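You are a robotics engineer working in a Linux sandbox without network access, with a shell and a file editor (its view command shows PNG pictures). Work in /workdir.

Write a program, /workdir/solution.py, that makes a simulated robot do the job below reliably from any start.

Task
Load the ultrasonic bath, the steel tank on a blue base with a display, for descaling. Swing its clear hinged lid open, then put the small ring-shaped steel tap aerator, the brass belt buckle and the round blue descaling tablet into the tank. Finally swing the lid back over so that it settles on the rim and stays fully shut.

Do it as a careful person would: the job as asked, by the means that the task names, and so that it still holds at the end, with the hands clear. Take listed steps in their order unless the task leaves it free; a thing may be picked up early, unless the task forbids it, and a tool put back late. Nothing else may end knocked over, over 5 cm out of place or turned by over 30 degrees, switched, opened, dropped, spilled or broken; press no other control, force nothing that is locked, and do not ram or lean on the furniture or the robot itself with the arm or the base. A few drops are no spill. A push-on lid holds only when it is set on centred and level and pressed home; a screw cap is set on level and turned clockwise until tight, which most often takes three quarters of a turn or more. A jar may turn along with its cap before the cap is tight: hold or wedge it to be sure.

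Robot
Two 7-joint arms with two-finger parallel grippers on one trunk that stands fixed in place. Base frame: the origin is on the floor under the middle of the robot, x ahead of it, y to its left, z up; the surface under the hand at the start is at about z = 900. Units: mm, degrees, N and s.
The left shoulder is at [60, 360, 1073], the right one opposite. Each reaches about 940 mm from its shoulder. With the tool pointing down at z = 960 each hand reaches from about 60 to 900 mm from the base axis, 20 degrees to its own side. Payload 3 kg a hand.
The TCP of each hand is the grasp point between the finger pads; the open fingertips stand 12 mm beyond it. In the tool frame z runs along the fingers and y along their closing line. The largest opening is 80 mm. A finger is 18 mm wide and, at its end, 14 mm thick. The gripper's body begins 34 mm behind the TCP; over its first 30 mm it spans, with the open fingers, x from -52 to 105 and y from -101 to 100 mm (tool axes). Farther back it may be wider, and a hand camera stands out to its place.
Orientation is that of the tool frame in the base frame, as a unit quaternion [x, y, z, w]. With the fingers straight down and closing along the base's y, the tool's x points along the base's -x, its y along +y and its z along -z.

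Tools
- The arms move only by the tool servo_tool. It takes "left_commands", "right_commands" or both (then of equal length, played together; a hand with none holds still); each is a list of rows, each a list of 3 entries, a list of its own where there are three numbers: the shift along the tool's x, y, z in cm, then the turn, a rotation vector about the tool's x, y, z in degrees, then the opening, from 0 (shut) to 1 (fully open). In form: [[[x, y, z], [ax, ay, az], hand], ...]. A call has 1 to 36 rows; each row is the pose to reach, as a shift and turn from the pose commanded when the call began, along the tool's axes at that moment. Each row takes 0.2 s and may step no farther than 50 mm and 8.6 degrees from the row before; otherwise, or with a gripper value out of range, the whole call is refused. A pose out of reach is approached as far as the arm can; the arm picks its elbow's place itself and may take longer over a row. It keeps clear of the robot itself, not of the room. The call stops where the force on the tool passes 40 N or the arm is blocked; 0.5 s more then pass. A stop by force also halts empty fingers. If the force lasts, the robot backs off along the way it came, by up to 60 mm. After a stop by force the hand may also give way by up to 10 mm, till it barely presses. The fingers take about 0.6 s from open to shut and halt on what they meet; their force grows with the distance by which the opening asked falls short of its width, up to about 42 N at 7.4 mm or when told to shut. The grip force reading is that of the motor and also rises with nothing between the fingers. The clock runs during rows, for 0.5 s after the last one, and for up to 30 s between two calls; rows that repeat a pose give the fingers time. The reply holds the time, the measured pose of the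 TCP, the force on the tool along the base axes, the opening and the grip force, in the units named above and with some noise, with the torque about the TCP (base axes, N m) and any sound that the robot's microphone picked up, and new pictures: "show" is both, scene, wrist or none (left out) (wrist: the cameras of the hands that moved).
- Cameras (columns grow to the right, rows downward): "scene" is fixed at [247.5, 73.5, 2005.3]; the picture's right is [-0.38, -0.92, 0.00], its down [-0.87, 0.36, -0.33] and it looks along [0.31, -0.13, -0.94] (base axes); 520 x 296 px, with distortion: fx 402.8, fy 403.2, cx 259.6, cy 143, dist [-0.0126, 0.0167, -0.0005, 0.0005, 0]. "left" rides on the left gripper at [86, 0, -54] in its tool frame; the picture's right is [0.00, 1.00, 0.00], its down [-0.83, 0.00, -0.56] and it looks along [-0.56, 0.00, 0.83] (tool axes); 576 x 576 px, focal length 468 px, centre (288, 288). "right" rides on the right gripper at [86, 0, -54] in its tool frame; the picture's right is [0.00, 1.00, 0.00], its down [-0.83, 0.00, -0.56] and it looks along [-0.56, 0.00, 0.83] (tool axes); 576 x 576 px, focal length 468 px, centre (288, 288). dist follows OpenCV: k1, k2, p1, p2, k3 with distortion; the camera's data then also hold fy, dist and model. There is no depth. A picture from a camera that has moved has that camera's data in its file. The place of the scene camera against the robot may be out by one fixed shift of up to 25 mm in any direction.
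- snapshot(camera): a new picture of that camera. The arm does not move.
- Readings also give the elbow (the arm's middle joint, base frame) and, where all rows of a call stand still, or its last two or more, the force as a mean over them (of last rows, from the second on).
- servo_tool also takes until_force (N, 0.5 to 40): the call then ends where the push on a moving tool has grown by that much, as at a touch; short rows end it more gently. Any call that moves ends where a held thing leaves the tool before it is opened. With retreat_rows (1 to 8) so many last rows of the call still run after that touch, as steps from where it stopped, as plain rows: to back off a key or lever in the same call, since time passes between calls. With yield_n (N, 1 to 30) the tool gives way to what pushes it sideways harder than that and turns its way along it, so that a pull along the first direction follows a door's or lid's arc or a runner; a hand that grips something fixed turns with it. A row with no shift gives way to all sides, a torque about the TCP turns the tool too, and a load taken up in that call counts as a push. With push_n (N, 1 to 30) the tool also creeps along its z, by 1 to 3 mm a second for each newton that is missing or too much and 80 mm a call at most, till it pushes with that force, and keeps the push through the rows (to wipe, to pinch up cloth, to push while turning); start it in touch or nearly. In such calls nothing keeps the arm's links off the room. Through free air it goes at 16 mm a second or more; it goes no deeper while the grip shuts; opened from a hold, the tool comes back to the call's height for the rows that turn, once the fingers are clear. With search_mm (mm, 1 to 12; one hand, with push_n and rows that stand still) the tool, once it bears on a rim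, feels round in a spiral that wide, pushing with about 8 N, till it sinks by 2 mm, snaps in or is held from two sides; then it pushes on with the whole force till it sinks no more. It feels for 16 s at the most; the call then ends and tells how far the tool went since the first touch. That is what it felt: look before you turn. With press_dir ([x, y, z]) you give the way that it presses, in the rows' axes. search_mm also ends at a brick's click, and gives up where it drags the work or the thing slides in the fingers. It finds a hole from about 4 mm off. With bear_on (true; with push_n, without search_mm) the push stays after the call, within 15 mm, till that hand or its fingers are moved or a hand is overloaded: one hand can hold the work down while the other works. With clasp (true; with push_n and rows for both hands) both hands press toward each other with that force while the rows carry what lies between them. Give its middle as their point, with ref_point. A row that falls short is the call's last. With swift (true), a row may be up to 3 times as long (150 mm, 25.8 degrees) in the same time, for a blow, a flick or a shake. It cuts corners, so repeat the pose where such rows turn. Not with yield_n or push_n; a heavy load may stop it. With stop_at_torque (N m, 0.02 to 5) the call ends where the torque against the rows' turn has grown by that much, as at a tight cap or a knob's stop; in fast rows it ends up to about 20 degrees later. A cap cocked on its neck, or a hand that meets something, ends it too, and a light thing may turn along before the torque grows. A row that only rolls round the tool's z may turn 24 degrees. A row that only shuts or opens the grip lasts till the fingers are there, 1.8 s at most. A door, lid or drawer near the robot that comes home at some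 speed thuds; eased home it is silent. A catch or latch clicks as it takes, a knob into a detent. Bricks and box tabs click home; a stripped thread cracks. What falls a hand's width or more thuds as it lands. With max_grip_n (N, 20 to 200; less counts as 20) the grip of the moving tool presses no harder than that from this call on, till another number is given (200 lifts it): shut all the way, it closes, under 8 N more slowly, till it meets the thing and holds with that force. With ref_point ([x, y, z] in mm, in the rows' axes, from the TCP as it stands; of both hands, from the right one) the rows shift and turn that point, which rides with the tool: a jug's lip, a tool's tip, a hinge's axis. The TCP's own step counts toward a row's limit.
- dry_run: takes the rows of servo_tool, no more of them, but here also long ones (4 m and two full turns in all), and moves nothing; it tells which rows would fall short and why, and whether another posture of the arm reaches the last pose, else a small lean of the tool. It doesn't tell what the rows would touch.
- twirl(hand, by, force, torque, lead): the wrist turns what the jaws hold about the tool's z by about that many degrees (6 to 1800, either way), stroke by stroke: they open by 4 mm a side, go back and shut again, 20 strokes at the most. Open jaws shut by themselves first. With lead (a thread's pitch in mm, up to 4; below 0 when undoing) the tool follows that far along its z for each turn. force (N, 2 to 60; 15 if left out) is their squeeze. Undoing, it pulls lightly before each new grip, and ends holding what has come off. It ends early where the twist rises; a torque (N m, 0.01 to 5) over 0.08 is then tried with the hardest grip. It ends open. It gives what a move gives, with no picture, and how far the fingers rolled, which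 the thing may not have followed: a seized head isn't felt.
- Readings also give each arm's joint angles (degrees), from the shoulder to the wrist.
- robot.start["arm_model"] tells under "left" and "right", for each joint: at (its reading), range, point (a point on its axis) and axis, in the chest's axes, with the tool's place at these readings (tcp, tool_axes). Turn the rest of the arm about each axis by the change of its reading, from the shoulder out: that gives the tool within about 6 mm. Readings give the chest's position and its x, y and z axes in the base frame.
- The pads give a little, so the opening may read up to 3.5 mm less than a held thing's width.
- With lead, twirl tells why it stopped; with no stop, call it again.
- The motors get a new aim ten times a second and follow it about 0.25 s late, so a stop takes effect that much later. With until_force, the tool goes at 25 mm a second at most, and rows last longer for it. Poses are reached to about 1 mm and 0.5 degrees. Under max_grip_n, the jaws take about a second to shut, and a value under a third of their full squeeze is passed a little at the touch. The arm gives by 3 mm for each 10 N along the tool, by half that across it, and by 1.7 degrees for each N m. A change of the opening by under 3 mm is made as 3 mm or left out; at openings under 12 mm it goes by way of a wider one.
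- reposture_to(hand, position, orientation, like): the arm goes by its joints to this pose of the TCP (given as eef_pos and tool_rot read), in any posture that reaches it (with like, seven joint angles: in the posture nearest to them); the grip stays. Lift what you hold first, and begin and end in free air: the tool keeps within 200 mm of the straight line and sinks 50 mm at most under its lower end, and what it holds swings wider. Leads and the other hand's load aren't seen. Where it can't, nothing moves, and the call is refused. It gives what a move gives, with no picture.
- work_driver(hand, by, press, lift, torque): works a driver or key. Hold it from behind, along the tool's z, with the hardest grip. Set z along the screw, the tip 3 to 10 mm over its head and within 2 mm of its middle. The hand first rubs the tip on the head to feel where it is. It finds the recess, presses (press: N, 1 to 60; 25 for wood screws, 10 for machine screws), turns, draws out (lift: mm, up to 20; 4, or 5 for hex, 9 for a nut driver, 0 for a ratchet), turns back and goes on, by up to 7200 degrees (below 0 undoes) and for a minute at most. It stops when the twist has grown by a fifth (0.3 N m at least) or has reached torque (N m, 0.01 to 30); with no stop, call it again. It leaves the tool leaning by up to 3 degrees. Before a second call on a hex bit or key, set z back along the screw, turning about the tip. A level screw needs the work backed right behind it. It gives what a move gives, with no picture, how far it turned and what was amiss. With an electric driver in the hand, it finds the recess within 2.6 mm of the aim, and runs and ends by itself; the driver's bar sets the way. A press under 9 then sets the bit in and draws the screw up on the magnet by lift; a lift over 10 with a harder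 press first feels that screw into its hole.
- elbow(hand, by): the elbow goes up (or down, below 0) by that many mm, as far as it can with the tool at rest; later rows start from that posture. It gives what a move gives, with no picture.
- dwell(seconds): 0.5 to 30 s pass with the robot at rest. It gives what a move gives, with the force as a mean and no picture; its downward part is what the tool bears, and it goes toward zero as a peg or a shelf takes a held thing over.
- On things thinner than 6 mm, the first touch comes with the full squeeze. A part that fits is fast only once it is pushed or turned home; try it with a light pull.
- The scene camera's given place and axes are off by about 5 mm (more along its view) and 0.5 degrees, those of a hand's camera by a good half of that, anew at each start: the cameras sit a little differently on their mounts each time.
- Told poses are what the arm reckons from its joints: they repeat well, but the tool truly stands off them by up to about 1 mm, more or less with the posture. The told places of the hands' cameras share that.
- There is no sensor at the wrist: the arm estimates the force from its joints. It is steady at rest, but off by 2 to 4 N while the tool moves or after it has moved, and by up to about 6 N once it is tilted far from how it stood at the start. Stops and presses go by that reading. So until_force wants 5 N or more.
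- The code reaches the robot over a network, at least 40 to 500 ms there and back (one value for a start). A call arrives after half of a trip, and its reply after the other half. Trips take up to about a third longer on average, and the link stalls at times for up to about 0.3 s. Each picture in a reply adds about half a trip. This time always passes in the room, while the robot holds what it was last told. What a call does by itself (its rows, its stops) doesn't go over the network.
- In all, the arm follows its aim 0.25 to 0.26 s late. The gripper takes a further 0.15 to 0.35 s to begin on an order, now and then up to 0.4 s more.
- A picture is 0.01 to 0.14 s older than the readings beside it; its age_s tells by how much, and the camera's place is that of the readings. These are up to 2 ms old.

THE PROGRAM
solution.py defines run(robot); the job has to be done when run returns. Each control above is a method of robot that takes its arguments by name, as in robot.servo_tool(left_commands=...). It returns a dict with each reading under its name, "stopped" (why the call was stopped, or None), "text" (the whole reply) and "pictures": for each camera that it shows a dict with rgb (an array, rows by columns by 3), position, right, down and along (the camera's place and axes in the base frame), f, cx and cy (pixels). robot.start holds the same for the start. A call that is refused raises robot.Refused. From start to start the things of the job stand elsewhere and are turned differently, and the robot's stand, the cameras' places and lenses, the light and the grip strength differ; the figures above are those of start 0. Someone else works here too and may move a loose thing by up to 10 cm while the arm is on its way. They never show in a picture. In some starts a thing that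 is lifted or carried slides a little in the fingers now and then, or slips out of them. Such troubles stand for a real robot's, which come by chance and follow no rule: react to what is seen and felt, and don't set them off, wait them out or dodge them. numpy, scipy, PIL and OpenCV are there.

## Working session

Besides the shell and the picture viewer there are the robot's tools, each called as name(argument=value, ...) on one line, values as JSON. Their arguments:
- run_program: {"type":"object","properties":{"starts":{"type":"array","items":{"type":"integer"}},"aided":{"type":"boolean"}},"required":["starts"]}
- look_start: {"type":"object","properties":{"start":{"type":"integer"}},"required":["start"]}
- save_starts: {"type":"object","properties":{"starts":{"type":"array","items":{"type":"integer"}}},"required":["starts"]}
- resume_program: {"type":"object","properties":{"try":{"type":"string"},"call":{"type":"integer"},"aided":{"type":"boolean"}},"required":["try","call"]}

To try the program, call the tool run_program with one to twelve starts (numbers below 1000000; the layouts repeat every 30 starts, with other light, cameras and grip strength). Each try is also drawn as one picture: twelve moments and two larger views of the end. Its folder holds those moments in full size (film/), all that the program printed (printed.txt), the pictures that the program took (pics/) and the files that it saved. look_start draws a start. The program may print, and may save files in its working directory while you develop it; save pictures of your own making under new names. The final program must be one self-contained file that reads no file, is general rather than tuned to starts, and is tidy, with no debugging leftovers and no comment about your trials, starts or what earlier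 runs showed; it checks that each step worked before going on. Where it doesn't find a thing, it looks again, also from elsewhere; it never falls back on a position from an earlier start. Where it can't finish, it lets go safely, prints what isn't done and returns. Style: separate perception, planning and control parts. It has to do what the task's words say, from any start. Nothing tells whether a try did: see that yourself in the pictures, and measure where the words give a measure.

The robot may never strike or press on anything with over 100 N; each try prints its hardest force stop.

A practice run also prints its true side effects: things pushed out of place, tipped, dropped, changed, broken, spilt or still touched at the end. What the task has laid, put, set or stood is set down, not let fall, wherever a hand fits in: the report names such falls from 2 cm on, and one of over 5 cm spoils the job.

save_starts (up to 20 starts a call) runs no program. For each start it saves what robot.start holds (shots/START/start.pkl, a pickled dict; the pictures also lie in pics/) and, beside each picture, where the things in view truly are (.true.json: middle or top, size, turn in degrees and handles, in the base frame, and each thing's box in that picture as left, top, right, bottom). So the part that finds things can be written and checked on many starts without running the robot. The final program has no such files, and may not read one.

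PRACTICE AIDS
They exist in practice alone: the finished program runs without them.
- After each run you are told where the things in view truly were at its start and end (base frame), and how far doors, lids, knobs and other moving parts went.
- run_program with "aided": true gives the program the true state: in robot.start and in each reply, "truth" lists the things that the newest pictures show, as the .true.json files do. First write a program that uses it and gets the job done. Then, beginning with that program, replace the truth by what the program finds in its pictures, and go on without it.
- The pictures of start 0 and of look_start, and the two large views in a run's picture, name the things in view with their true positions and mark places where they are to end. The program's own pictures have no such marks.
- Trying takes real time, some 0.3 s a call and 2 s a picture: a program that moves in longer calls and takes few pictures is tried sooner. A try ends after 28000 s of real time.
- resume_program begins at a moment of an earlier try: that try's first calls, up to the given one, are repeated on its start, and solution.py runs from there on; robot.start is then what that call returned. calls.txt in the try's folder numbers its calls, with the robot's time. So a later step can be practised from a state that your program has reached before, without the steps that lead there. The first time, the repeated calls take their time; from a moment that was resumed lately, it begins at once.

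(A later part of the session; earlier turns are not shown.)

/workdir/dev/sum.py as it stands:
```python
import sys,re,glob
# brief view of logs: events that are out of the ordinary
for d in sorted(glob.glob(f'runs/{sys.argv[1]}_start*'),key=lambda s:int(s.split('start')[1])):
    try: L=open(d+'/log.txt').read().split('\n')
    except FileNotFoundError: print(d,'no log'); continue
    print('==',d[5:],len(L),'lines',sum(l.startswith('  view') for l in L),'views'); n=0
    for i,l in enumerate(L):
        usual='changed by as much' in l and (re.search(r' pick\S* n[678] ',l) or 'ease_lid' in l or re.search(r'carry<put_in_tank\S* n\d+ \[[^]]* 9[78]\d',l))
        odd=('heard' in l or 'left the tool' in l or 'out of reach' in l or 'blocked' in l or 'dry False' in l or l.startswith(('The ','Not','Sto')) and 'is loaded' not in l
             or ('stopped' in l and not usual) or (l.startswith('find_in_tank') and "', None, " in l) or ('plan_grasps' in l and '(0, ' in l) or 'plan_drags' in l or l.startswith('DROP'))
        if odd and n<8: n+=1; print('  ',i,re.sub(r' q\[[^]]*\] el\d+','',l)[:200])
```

run_program(starts=[64,67,68,69,73,75,76,77], aided=true)

```text
start 64: the program ran to its end; ended at 284 s after 115 calls; force stops 0; side effects: brass belt buckle was let fall 4 cm into its place; picture: runs/021_start64/film.png
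truly, at the start (base frame, mm): ultrasonic bath lid middle [695.0, 80.0, 1041.0], turned to -0.0 degrees (shut 0.0, open 105.0); tap aerator middle [522.0, 263.0, 908.0], turned 66.0 degrees; ultrasonic bath top [700.0, 80.0, 954.0], turned -90.0 degrees; brass belt buckle middle [599.0, 266.0, 904.0], turned -31.0 degrees; descaling tablet middle [363.0, -162.0, 908.0], turned 7.0 degrees
truly, at the end (base frame, mm): ultrasonic bath lid middle [692.0, 82.0, 1041.0], turned to -0.0 degrees (shut 0.0, open 105.0); ultrasonic bath top [697.0, 82.0, 954.0], turned -90.0 degrees; brass belt buckle middle [693.0, 41.0, 958.0], turned 163.0 degrees; descaling tablet middle [699.0, 114.0, 962.0], turned 6.0 degrees; wind-up torch crank middle [517.0, -558.0, 966.0], turned to 0.0 degrees (shut 0.0, open 360.0); sponge middle [500.0, 350.0, 916.0]; battery tester button middle [526.0, -334.0, 927.0], slid to -0.0 (shut 0.0, open 3.0); wind-up torch switch switch middle [559.0, -501.0, 941.0], turned to -0.0 degrees (shut 0.0, open 20.0); nail brush middle [460.0, 560.0, 917.0], turned -75.0 degrees; battery tester middle [560.0, -360.0, 919.0], turned -90.0 degrees; wind-up torch middle [551.0, -535.0, 920.0], turned -104.0 degrees; battery charger refresh button middle [525.0, -200.0, 925.0], slid to -0.0 (shut 0.0, open 3.0); battery charger middle [580.0, -200.0, 918.0], turned -90.0 degrees; ultrasonic bath time button middle [599.0, 151.0, 946.0], slid to -0.0 (shut 0.0, open 3.0); yellow sponge middle [640.0, 560.0, 916.0]
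truly, parts that move: ultrasonic bath lid turns from 0 (shut) to 105 (open) degrees: -0 at the start, -0 to 102.3 on the way, -0 at the end; ultrasonic bath time button slides from 0 (shut) to 3 (open) mm: -0 at the start, -0 to -0 on the way, -0 at the end; battery charger refresh button slides from 0 (shut) to 3 (open) mm: -0 at the start, -0 to -0 on the way, -0 at the end; battery tester button slides from 0 (shut) to 3 (open) mm: -0 at the start, -0 to -0 on the way, -0 at the end; wind-up torch crank turns from 0 (shut) to 360 (open) degrees: 0 at the start, 0 to 0 on the way, 0 at the end; wind-up torch switch switch turns from 0 (shut) to 20 (open) degrees: -0 at the start, -0 to -0 on the way, -0 at the end; ultrasonic bath start button slides from 0 (shut) to 3 (open) mm: -0 at the start, -0 to -0 on the way, -0 at the end; left top drawer slides from 0 (shut) to 380 (open) mm: 0 at the start, 0 to 0 on the way, 0 at the end
The belt buckle slipped out of the fingers.
The bath is loaded and its lid is shut.

start 67: the program ran to its end; ended at 258 s after 114 calls; force stops 0; side effects: none; picture: runs/021_start67/film.png
truly, at the start (base frame, mm): ultrasonic bath lid middle [745.0, 30.0, 1041.0], turned to -0.0 degrees (shut 0.0, open 105.0); tap aerator middle [536.0, 179.0, 908.0], turned 27.0 degrees; ultrasonic bath top [750.0, 30.0, 954.0], turned -90.0 degrees; brass belt buckle middle [559.0, 76.0, 904.0], turned 68.0 degrees; descaling tablet middle [434.0, -294.0, 908.0], turned 157.0 degrees; ultrasonic bath start button middle [652.0, -40.0, 946.0], slid to -0.0 (shut 0.0, open 3.0); battery charger refresh button middle [575.0, -250.0, 925.0], slid to -0.0 (shut 0.0, open 3.0); tea towel holder bottom arm middle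 [906.0, 116.0, 1557.0], turned to 8.0 degrees (shut 0.0, open 80.0); shower rose middle [560.0, -50.0, 908.0], turned -50.0 degrees
truly, at the end (base frame, mm): ultrasonic bath lid middle [745.0, 27.0, 1041.0], turned to -0.0 degrees (shut 0.0, open 105.0); ultrasonic bath top [750.0, 27.0, 954.0], turned -90.0 degrees; brass belt buckle middle [732.0, -21.0, 958.0], turned 89.0 degrees; descaling tablet middle [753.0, 59.0, 962.0], turned 154.0 degrees; nail brush middle [510.0, 510.0, 917.0], turned -75.0 degrees; battery tester button middle [576.0, -384.0, 927.0], slid to -0.0 (shut 0.0, open 3.0); sponge middle [550.0, 300.0, 916.0]; wind-up torch crank middle [568.0, -608.0, 966.0], turned to 0.0 degrees (shut 0.0, open 360.0); battery tester middle [610.0, -410.0, 919.0], turned -90.0 degrees; battery charger refresh button middle [575.0, -250.0, 925.0], slid to -0.0 (shut 0.0, open 3.0); wind-up torch switch switch middle [609.0, -551.0, 941.0], turned to -0.0 degrees (shut 0.0, open 20.0); wind-up torch middle [601.0, -585.0, 920.0], turned -104.0 degrees; battery charger middle [630.0, -250.0, 918.0], turned -90.0 degrees
truly, parts that move: ultrasonic bath lid turns from 0 (shut) to 105 (open) degrees: -0 at the start, -0 to 102.2 on the way, -0 at the end; ultrasonic bath start button slides from 0 (shut) to 3 (open) mm: -0 at the start, -0 to -0 on the way, -0 at the end; battery charger refresh button slides from 0 (shut) to 3 (open) mm: -0 at the start, -0 to -0 on the way, -0 at the end; tea towel holder bottom arm turns from 0 (shut) to 80 (open) degrees: 8 at the start, 8 to 8 on the way, 8 at the end; battery tester button slides from 0 (shut) to 3 (open) mm: -0 at the start, -0 to -0 on the way, -0 at the end; wind-up torch crank turns from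 0 (shut) to 360 (open) degrees: 0 at the start, 0 to 0 on the way, 0 at the end; ultrasonic bath time button slides from 0 (shut) to 3 (open) mm: -0 at the start, -0 to -0 on the way, -0 at the end; left top drawer slides from 0 (shut) to 380 (open) mm: 0 at the start, 0 to 0 on the way, 0 at the end
The bath is loaded and its lid is shut.

start 68: the program ran to its end; ended at 278 s after 126 calls; force stops 0; side effects: none; picture: runs/021_start68/film.png
truly, at the start (base frame, mm): ultrasonic bath lid middle [695.0, 30.0, 1041.0], turned to -0.0 degrees (shut 0.0, open 105.0); tap aerator middle [616.0, 229.0, 908.0], turned -5.0 degrees; ultrasonic bath top [700.0, 30.0, 954.0], turned -90.0 degrees; brass belt buckle middle [505.0, 200.0, 904.0], turned 8.0 degrees; descaling tablet middle [288.0, -91.0, 908.0], turned 107.0 degrees; sponge middle [500.0, 300.0, 916.0]
truly, at the end (base frame, mm): ultrasonic bath lid middle [698.0, 24.0, 1041.0], turned to -0.0 degrees (shut 0.0, open 105.0); brass belt buckle middle [684.0, -25.0, 958.0], turned 88.0 degrees; descaling tablet middle [705.0, 58.0, 962.0], turned 24.0 degrees; battery tester button middle [526.0, -384.0, 927.0], slid to -0.0 (shut 0.0, open 3.0); sponge middle [500.0, 300.0, 916.0]; wind-up torch crank middle [517.0, -608.0, 966.0], turned to 0.0 degrees (shut 0.0, open 360.0); battery tester middle [560.0, -410.0, 919.0], turned -90.0 degrees; battery charger refresh button middle [525.0, -250.0, 925.0], slid to -0.0 (shut 0.0, open 3.0); wind-up torch switch switch middle [559.0, -551.0, 941.0], turned to -0.0 degrees (shut 0.0, open 20.0); wind-up torch middle [551.0, -585.0, 920.0], turned -104.0 degrees; battery charger middle [580.0, -250.0, 918.0], turned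 -90.0 degrees
truly, parts that move: ultrasonic bath lid turns from 0 (shut) to 105 (open) degrees: -0 at the start, -0 to 101.4 on the way, -0 at the end; battery charger refresh button slides from 0 (shut) to 3 (open) mm: -0 at the start, -0 to -0 on the way, -0 at the end; battery tester button slides from 0 (shut) to 3 (open) mm: -0 at the start, -0 to -0 on the way, -0 at the end; ultrasonic bath time button slides from 0 (shut) to 3 (open) mm: -0 at the start, -0 to -0 on the way, -0 at the end; ultrasonic bath start button slides from 0 (shut) to 3 (open) mm: -0 at the start, -0 to -0 on the way, -0 at the end; left top drawer slides from 0 (shut) to 380 (open) mm: 0 at the start, 0 to 0 on the way, 0 at the end; wind-up torch crank turns from 0 (shut) to 360 (open) degrees: 0 at the start, 0 to 0 on the way, 0 at the end; wind-up torch switch switch turns from 0 (shut) to 20 (open) degrees: -0 at the start, -0 to -0 on the way, -0 at the end
The bath is loaded and its lid is shut.

start 69: the program ran to its end; ended at 282 s after 117 calls; force stops 0; side effects: none; picture: runs/021_start69/film.png
truly, at the start (base frame, mm): ultrasonic bath lid middle [695.0, 30.0, 1041.0], turned to -0.0 degrees (shut 0.0, open 105.0); tap aerator middle [484.0, 227.0, 908.0], turned 72.0 degrees; ultrasonic bath top [700.0, 30.0, 954.0], turned -90.0 degrees; brass belt buckle middle [515.0, 103.0, 904.0], turned -118.0 degrees; descaling tablet middle [437.0, -193.0, 908.0], turned 52.0 degrees; ultrasonic bath start button middle [602.0, -40.0, 946.0], slid to -0.0 (shut 0.0, open 3.0); battery charger refresh button middle [525.0, -250.0, 925.0], slid to -0.0 (shut 0.0, open 3.0)
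truly, at the end (base frame, mm): ultrasonic bath lid middle [693.0, 27.0, 1041.0], turned to -0.0 degrees (shut 0.0, open 105.0); tap aerator middle [669.0, 82.0, 962.0], turned 157.0 degrees; ultrasonic bath top [698.0, 27.0, 954.0], turned -90.0 degrees; brass belt buckle middle [681.0, -20.0, 958.0], turned -91.0 degrees; descaling tablet middle [700.0, 65.0, 962.0], turned 51.0 degrees; battery tester button middle [526.0, -384.0, 927.0], slid to -0.0 (shut 0.0, open 3.0); nail brush middle [460.0, 510.0, 917.0], turned -75.0 degrees; sponge middle [500.0, 300.0, 916.0]; wind-up torch crank middle [518.0, -608.0, 966.0], turned to 0.0 degrees (shut 0.0, open 360.0); battery tester middle [560.0, -410.0, 919.0], turned -90.0 degrees; battery charger refresh button middle [525.0, -250.0, 925.0], slid to -0.0 (shut 0.0, open 3.0); wind-up torch switch switch middle [559.0, -551.0, 941.0], turned to -0.0 degrees (shut 0.0, open 20.0); wind-up torch middle [551.0, -585.0, 920.0], turned -104.0 degrees; battery charger middle [580.0, -250.0, 918.0], turned -90.0 degrees; yellow sponge middle [640.0, 510.0, 916.0]
truly, parts that move: ultrasonic bath lid turns from 0 (shut) to 105 (open) degrees: -0 at the start, -0 to 101.8 on the way, -0 at the end; ultrasonic bath start button slides from 0 (shut) to 3 (open) mm: -0 at the start, -0 to -0 on the way, -0 at the end; battery charger refresh button slides from 0 (shut) to 3 (open) mm: -0 at the start, -0 to -0 on the way, -0 at the end; battery tester button slides from 0 (shut) to 3 (open) mm: -0 at the start, -0 to -0 on the way, -0 at the end; wind-up torch crank turns from 0 (shut) to 360 (open) degrees: 0 at the start, 0 to 0 on the way, 0 at the end; wind-up torch switch switch turns from 0 (shut) to 20 (open) degrees: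 -0 at the start, -0 to -0 on the way, -0 at the end; ultrasonic bath time button slides from 0 (shut) to 3 (open) mm: -0 at the start, -0 to -0 on the way, -0 at the end; tea towel holder bottom arm turns from 0 (shut) to 80 (open) degrees: 8 at the start, 8 to 8 on the way, 8 at the end
The bath is loaded and its lid is shut.

start 73: the program ran to its end; ended at 299 s after 135 calls; force stops 0; side effects: none; picture: runs/021_start73/film.png
truly, at the start (base frame, mm): ultrasonic bath lid middle [695.0, 80.0, 1041.0], turned to -0.0 degrees (shut 0.0, open 105.0); tap aerator middle [633.0, 281.0, 908.0], turned 87.0 degrees; ultrasonic bath top [700.0, 80.0, 954.0], turned -90.0 degrees; brass belt buckle middle [551.0, 234.0, 904.0], turned -52.0 degrees; descaling tablet middle [293.0, -194.0, 908.0], turned -166.0 degrees; ultrasonic bath start button middle [602.0, 10.0, 946.0], slid to -0.0 (shut 0.0, open 3.0); battery charger refresh button middle [525.0, -200.0, 925.0], slid to -0.0 (shut 0.0, open 3.0); shower rose middle [510.0, 0.0, 908.0], turned -50.0 degrees; sponge middle [500.0, 350.0, 916.0]
truly, at the end (base frame, mm): ultrasonic bath lid middle [695.0, 79.0, 1041.0], turned to -0.0 degrees (shut 0.0, open 105.0); ultrasonic bath top [700.0, 79.0, 954.0], turned -90.0 degrees; brass belt buckle middle [686.0, 33.0, 958.0], turned 91.0 degrees; descaling tablet middle [703.0, 113.0, 962.0], turned -158.0 degrees; wind-up torch crank middle [518.0, -558.0, 966.0], turned to 0.0 degrees (shut 0.0, open 360.0); sponge middle [500.0, 350.0, 916.0]; battery tester button middle [526.0, -334.0, 927.0], slid to -0.0 (shut 0.0, open 3.0); wind-up torch switch switch middle [559.0, -501.0, 941.0], turned to -0.0 degrees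 (shut 0.0, open 20.0); nail brush middle [460.0, 560.0, 917.0], turned -75.0 degrees; battery tester middle [560.0, -360.0, 919.0], turned -90.0 degrees; wind-up torch middle [551.0, -535.0, 920.0], turned -104.0 degrees; battery charger refresh button middle [525.0, -200.0, 925.0], slid to -0.0 (shut 0.0, open 3.0); battery charger middle [580.0, -200.0, 918.0], turned -90.0 degrees; ultrasonic bath time button middle [602.0, 150.0, 946.0], slid to -0.0 (shut 0.0, open 3.0)
truly, parts that move: ultrasonic bath lid turns from 0 (shut) to 105 (open) degrees: -0 at the start, -0 to 101.8 on the way, -0 at the end; ultrasonic bath start button slides from 0 (shut) to 3 (open) mm: -0 at the start, -0 to -0 on the way, -0 at the end; battery charger refresh button slides from 0 (shut) to 3 (open) mm: -0 at the start, -0 to -0 on the way, -0 at the end; ultrasonic bath time button slides from 0 (shut) to 3 (open) mm: -0 at the start, -0 to -0 on the way, -0 at the end; battery tester button slides from 0 (shut) to 3 (open) mm: -0 at the start, -0 to -0 on the way, -0 at the end; wind-up torch crank turns from 0 (shut) to 360 (open) degrees: 0 at the start, 0 to 0 on the way, 0 at the end; wind-up torch switch switch turns from 0 (shut) to 20 (open) degrees: -0 at the start, -0 to -0 on the way, -0 at the end; left top drawer slides from 0 (shut) to 380 (open) mm: 0 at the start, 0 to 0 on the way, 0 at the end
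The belt buckle slipped out of the fingers.
The bath is loaded and its lid is shut.

start 75: the program ran to its end; ended at 266 s after 113 calls; force stops 0; side effects: none; picture: runs/021_start75/film.png
truly, at the start (base frame, mm): ultrasonic bath lid middle [745.0, 30.0, 1041.0], turned to -0.0 degrees (shut 0.0, open 105.0); tap aerator middle [537.0, 154.0, 908.0], turned -166.0 degrees; ultrasonic bath top [750.0, 30.0, 954.0], turned -90.0 degrees; brass belt buckle middle [686.0, 211.0, 904.0], turned -57.0 degrees; descaling tablet middle [472.0, -306.0, 908.0], turned -131.0 degrees; sponge middle [550.0, 300.0, 916.0]; battery charger refresh button middle [575.0, -250.0, 925.0], slid to -0.0 (shut 0.0, open 3.0)
truly, at the end (base frame, mm): ultrasonic bath lid middle [742.0, 30.0, 1041.0], turned to -0.0 degrees (shut 0.0, open 105.0); tap aerator middle [721.0, 86.0, 962.0], turned -180.0 degrees; ultrasonic bath top [747.0, 30.0, 954.0], turned -90.0 degrees; brass belt buckle middle [732.0, -16.0, 958.0], turned -2.0 degrees; descaling tablet middle [750.0, 64.0, 962.0], turned -130.0 degrees; nail brush middle [510.0, 510.0, 917.0], turned -75.0 degrees; battery tester button middle [576.0, -384.0, 927.0], slid to -0.0 (shut 0.0, open 3.0); sponge middle [550.0, 300.0, 916.0]; wind-up torch crank middle [567.0, -608.0, 966.0], turned to 0.0 degrees (shut 0.0, open 360.0); battery tester middle [610.0, -410.0, 919.0], turned -90.0 degrees; battery charger refresh button middle [575.0, -250.0, 925.0], slid to -0.0 (shut 0.0, open 3.0); wind-up torch switch switch middle [609.0, -551.0, 941.0], turned to -0.0 degrees (shut 0.0, open 20.0); wind-up torch middle [601.0, -585.0, 920.0], turned -104.0 degrees; battery charger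 middle [630.0, -250.0, 918.0], turned -90.0 degrees
truly, parts that move: ultrasonic bath lid turns from 0 (shut) to 105 (open) degrees: -0 at the start, -0 to 102.2 on the way, -0 at the end; battery charger refresh button slides from 0 (shut) to 3 (open) mm: -0 at the start, -0 to -0 on the way, -0 at the end; battery tester button slides from 0 (shut) to 3 (open) mm: -0 at the start, -0 to -0 on the way, -0 at the end; wind-up torch crank turns from 0 (shut) to 360 (open) degrees: 0 at the start, 0 to 0 on the way, 0 at the end; wind-up torch switch switch turns from 0 (shut) to 20 (open) degrees: -0 at the start, -0 to -0 on the way, -0 at the end; ultrasonic bath time button slides from 0 (shut) to 3 (open) mm: -0 at the start, -0 to -0 on the way, -0 at the end; ultrasonic bath start button slides from 0 (shut) to 3 (open) mm: -0 at the start, -0 to -0 on the way, -0 at the end; left top drawer slides from 0 (shut) to 380 (open) mm: 0 at the start, 0 to 0 on the way, 0 at the end
The bath is loaded and its lid is shut.

start 76: the program ran to its end; ended at 255 s after 117 calls; force stops 0; side effects: none; picture: runs/021_start76/film.png
truly, at the start (base frame, mm): ultrasonic bath lid middle [745.0, 80.0, 1041.0], turned to -0.0 degrees (shut 0.0, open 105.0); tap aerator middle [621.0, 242.0, 908.0], turned 40.0 degrees; ultrasonic bath top [750.0, 80.0, 954.0], turned -90.0 degrees; brass belt buckle middle [707.0, 283.0, 904.0], turned 136.0 degrees; descaling tablet middle [509.0, -188.0, 908.0], turned 4.0 degrees
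truly, at the end (base frame, mm): ultrasonic bath lid middle [740.0, 80.0, 1041.0], turned to -0.0 degrees (shut 0.0, open 105.0); tap aerator middle [718.0, 133.0, 962.0], turned 67.0 degrees; ultrasonic bath top [745.0, 80.0, 954.0], turned -90.0 degrees; brass belt buckle middle [728.0, 31.0, 958.0], turned 179.0 degrees; descaling tablet middle [749.0, 119.0, 962.0], turned 5.0 degrees; wind-up torch crank middle [567.0, -558.0, 966.0], turned to 0.0 degrees (shut 0.0, open 360.0); sponge middle [550.0, 350.0, 916.0]; battery tester button middle [576.0, -334.0, 927.0], slid to -0.0 (shut 0.0, open 3.0); nail brush middle [510.0, 560.0, 917.0], turned -75.0 degrees; wind-up torch switch switch middle [609.0, -501.0, 941.0], turned to -0.0 degrees (shut 0.0, open 20.0); battery tester middle [610.0, -360.0, 919.0], turned -90.0 degrees; wind-up torch middle [601.0, -535.0, 920.0], turned -104.0 degrees; battery charger refresh button middle [575.0, -200.0, 925.0], slid to -0.0 (shut 0.0, open 3.0); yellow duster middle [387.0, 118.0, 901.0], its own corners [[256.0, 235.0, 901.0], [268.0, -4.0, 901.0], [510.0, 6.0, 901.0], [498.0, 245.0, 901.0]], 100% lying open
truly, parts that move: ultrasonic bath lid turns from 0 (shut) to 105 (open) degrees: -0 at the start, -0 to 101.2 on the way, -0 at the end; battery charger refresh button slides from 0 (shut) to 3 (open) mm: -0 at the start, -0 to -0 on the way, -0 at the end; battery tester button slides from 0 (shut) to 3 (open) mm: -0 at the start, -0 to -0 on the way, -0 at the end; wind-up torch switch switch turns from 0 (shut) to 20 (open) degrees: -0 at the start, -0 to -0 on the way, -0 at the end; ultrasonic bath time button slides from 0 (shut) to 3 (open) mm: -0 at the start, -0 to -0 on the way, -0 at the end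; ultrasonic bath start button slides from 0 (shut) to 3 (open) mm: -0 at the start, -0 to -0 on the way, -0 at the end; left top drawer slides from 0 (shut) to 380 (open) mm: 0 at the start, 0 to 0 on the way, 0 at the end; crank washer crank turns from 0 (shut) to 360 (open) degrees: 0 at the start, 0 to 0 on the way, 0 at the end
The bath is loaded and its lid is shut.

start 77: the program ran to its end; ended at 558 s after 243 calls; force stops 0; side effects: none; picture: runs/021_start77/film.png
truly, at the start (base frame, mm): ultrasonic bath lid middle [745.0, 30.0, 1041.0], turned to -0.0 degrees (shut 0.0, open 105.0); tap aerator middle [412.0, 220.0, 908.0], turned 38.0 degrees; ultrasonic bath top [750.0, 30.0, 954.0], turned -90.0 degrees; brass belt buckle middle [575.0, 177.0, 904.0], turned 81.0 degrees; descaling tablet middle [393.0, -181.0, 908.0], turned -154.0 degrees; battery charger refresh button middle [575.0, -250.0, 925.0], slid to -0.0 (shut 0.0, open 3.0)
truly, at the end (base frame, mm): ultrasonic bath lid middle [744.0, 30.0, 1041.0], turned to -0.0 degrees (shut 0.0, open 105.0); ultrasonic bath top [749.0, 30.0, 954.0], turned -90.0 degrees; brass belt buckle middle [732.0, -17.0, 958.0], turned 89.0 degrees; descaling tablet middle [715.0, 69.0, 962.0], turned -154.0 degrees; nail brush middle [510.0, 510.0, 917.0], turned -75.0 degrees; battery tester button middle [576.0, -384.0, 927.0], slid to -0.0 (shut 0.0, open 3.0); sponge middle [550.0, 300.0, 916.0]; wind-up torch crank middle [567.0, -608.0, 966.0], turned to 0.0 degrees (shut 0.0, open 360.0); battery tester middle [610.0, -410.0, 919.0], turned -90.0 degrees; battery charger refresh button middle [575.0, -250.0, 925.0], slid to -0.0 (shut 0.0, open 3.0); wind-up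 torch switch switch middle [609.0, -551.0, 941.0], turned to -0.0 degrees (shut 0.0, open 20.0); wind-up torch middle [601.0, -585.0, 920.0], turned -104.0 degrees; battery charger middle [630.0, -250.0, 918.0], turned -90.0 degrees
truly, parts that move: ultrasonic bath lid turns from 0 (shut) to 105 (open) degrees: -0 at the start, -0 to 101.5 on the way, -0 at the end; battery charger refresh button slides from 0 (shut) to 3 (open) mm: -0 at the start, -0 to -0 on the way, -0 at the end; battery tester button slides from 0 (shut) to 3 (open) mm: -0 at the start, -0 to -0 on the way, -0 at the end; ultrasonic bath start button slides from 0 (shut) to 3 (open) mm: -0 at the start, -0 to -0 on the way, -0 at the end; ultrasonic bath time button slides from 0 (shut) to 3 (open) mm: -0 at the start, -0 to -0 on the way, -0 at the end; left top drawer slides from 0 (shut) to 380 (open) mm: 0 at the start, 0 to 0 on the way, 0 at the end; crank washer crank turns from 0 (shut) to 360 (open) degrees: 0 at the start, 0 to 0 on the way, 0 at the end; middle top drawer slides from 0 (shut) to 380 (open) mm: 0 at the start, 0 to 0 on the way, 0 at the end
The bath is loaded and its lid is shut.
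```

```bash
cd /workdir && python dev/sum.py 021; grep -n "slipped" -B8 -A14 runs/021_start64/log.txt | sed -E 's/ q\[[^]]*\] el[0-9]+//' | cut -c1-230
```

```text
== 021_start64 155 lines 25 views
   87   t160 l carry<put_in_tank<load n17 [ 684.4   50.3 1008.5] [ -0.   0. -15.] F[-0.9, 0.2, 0.6] w33.2 ['stopped in row 17 (left hand): the held thing left the tool; the commanded pose is now the measure
   89 The belt buckle slipped out of the fingers.
== 021_start67 154 lines 24 views
== 021_start68 168 lines 28 views
   161   t265 l set_fingers<move_tab<swing_lid n3 [ 613.1   27.9 1068.9] [-1. 64.  0.] F[0.0, -1.8, 1.3] w79.8 ['heard: thud']
== 021_start69 156 lines 25 views
== 021_start73 181 lines 28 views
   82   t136 l carry<put_in_tank<load n17 [ 550.7  234.6 1029.9] [-55.  -0.  -0.] F[0.2, -0.1, -1.7] w19.7 ['stopped in row 5 (left hand): the held thing left the tool; the commanded pose is now the measure
   84 The belt buckle slipped out of the fingers.
== 021_start75 153 lines 24 views
== 021_start76 156 lines 25 views
== 021_start77 318 lines 44 views
   52   t80 l carry<put_in_tank<load n17 [ 646.6   79.2 1077.9] [ 0.  0. 24.] F[-0.3, 0.7, -0.7] w23.2 ['left hand out of reach, approached as far as the arm can: row 2 (row 2: joint 1 at its end (1 is at t
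   54   t82 l carry<put_back<load n26 [ 646.1   80.3 1083.7] [ 0.  0. 23.] F[0.1, -0.5, -0.9] w23.2 ['left hand out of reach, approached as far as the arm can: row 2 (row 2: joint 1 at its end (1 is at the 
   58   t102 l carry<put_back<load n12 [415.5 219.1 915.4] [-89.  -0.   0.] F[0.4, 0.0, 1.2] w23.2 ["stopped in row 12 (left hand): the force on the tool changed by as much as was asked; the commanded pose 
   85   t141 l carry<put_in_tank<load n18 [ 644.2   79.7 1077.4] [ 0. -0. 24.] F[-0.4, 0.4, -0.5] w23.2 ['left hand out of reach, approached as far as the arm can: row 2 (row 2: joint 1 at its end (1 is at 
   87   t143 l carry<put_back<load n26 [ 644.2   79.5 1082.7] [ 0. -0. 24.] F[0.3, 0.5, -0.6] w23.2 ['left hand out of reach, approached as far as the arm can: row 2 (row 2: joint 1 at its end (1 is at the 
   91   t163 l carry<put_back<load n11 [419.2 218.7 916.1] [-88.  -0.   0.] F[-1.5, 0.8, -0.9] w23.2 ["stopped in row 11 (left hand): the force on the tool changed by as much as was asked; the commanded pos
   118   t202 l carry<put_in_tank<load n17 [ 657.2   66.5 1077.8] [-0.  0. 18.] F[-0.5, -0.4, 0.9] w23.2 ['left hand out of reach, approached as far as the arm can: row 3 (row 3: joint 1 at its end (1 is at 
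   120   t204 l carry<put_back<load n25 [ 657.4   67.3 1082.4] [ 0.  0. 18.] F[-1.5, -1.0, -0.8] w23.2 ['left hand out of reach, approached as far as the arm can: row 2 (row 2: joint 1 at its end (1 is at th
82-  t147 l pick<load n8 [598.4 266.3 912.3] [-89.  -0.   0.] F[1.0, -2.0, 1.5] w80.0 ["stopped in row 6 (left hand): the force on the tool changed by as much as was asked; the commanded pose now lies on the row's line, as far alo
83-  t148 l set_fingers<grip<pick<load n3 [598.6 265.  912.6] [-89.  -0.  -0.] F[1.1, -1.2, 0.6] w59.6 
84-  t154 l carry<put_in_tank<load n22 [ 534.1   81.4 1134.9] [-0.  0. -0.] F[0.2, -1.2, 0.8] w59.6 
85-  view 15
86-find_bath (0.1s): (array([700.3,  80.5,  -0.1]), [776.0, 81.0, 1046.0])
87-  t156 l carry<put_in_tank<load n5 [ 585.8   50.7 1076.9] [  0.  -0. -14.] F[-1.8, -1.8, -1.1] w59.6 
88-  t160 l carry<put_in_tank<load n17 [ 684.4   50.3 1008.5] [ -0.   0. -15.] F[-0.9, 0.2, 0.6] w33.2 ['stopped in row 17 (left hand): the held thing left the tool; the commanded pose is now the measured one']
89-  t161 l set_fingers<grip<carry<put_in_tank<load n3 [ 684.3   50.3 1008.6] [ -0.   0. -15.] F[-0.8, 0.2, 0.7] w0.0 
90:The belt buckle slipped out of the fingers.
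91-  t163 l withdraw<load n4 [ 684.    50.6 1077.8] [ -0.   0. -15.] F[-0.1, -0.3, -0.5] w0.0 
92-  t165 l withdraw<load n6 [ 631.2   50.3 1120.4] [-0.  0. -0.] F[-1.7, -1.6, -1.4] w80.0 
93-  t169 l look_from<seen_in_tank<load n14 [ 650.    92.  1134.6] [-85.  -0.  -0.] F[-0.5, -0.4, 0.2] w80.0 
94-  view 16
95-  t170 l withdraw<seen_in_tank<load n2 [ 649.9   91.9 1134.5] [-85.  -0.  -0.] F[-0.5, -0.4, 0.2] w80.0 
96-  t174 l withdraw<seen_in_tank<load n15 [ 630.5   92.7 1120.3] [ 0. -0.  0.] F[-0.6, -0.8, -0.4] w80.0 
97-find_in_tank (0.4s): [('tap', '[673.8 135.  954. ] yaw0 0.71', ([674.0, 136.0, 962.0], -6.0, 0)), ('bel', '[694.8  40.  954. ] yaw166 0.82', ([696.0, 40.0, 958.0], 163.0, 0))]
98-find_on_counter (0.5s): ('descaling tablet', ['[ 363.  -162.5  900. ] yaw0 0.96'], ([363.0, -162.0, 908.0], 7.0, 0))
99-find_on_counter (0.4s): ('descaling tablet', [], ([363.0, -162.0, 908.0], 7.0, 0))
100-find_on_counter (0.4s): ('descaling tablet', [], ([363.0, -162.0, 908.0], 7.0, 0))
101-  t179 l park<take<look_at<spot_near n12 [ 389.8  401.3 1248.8] [-0. -0.  0.] F[0.1, -0.9, -1.3] w80.0 
102-  t182 r look_from<look_at<spot_near<searches n9 [ 287.7 -162.4 1118.9] [-0. -0. -0.] F[-0.3, -0.9, 0.3] w80.0 
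103-  view 17
104-find_on_counter (0.1s): ('descaling tablet', ['[ 363. -162.  900.] yaw0 0.93'], ([363.0, -162.0, 908.0], 7.0, 0))
```

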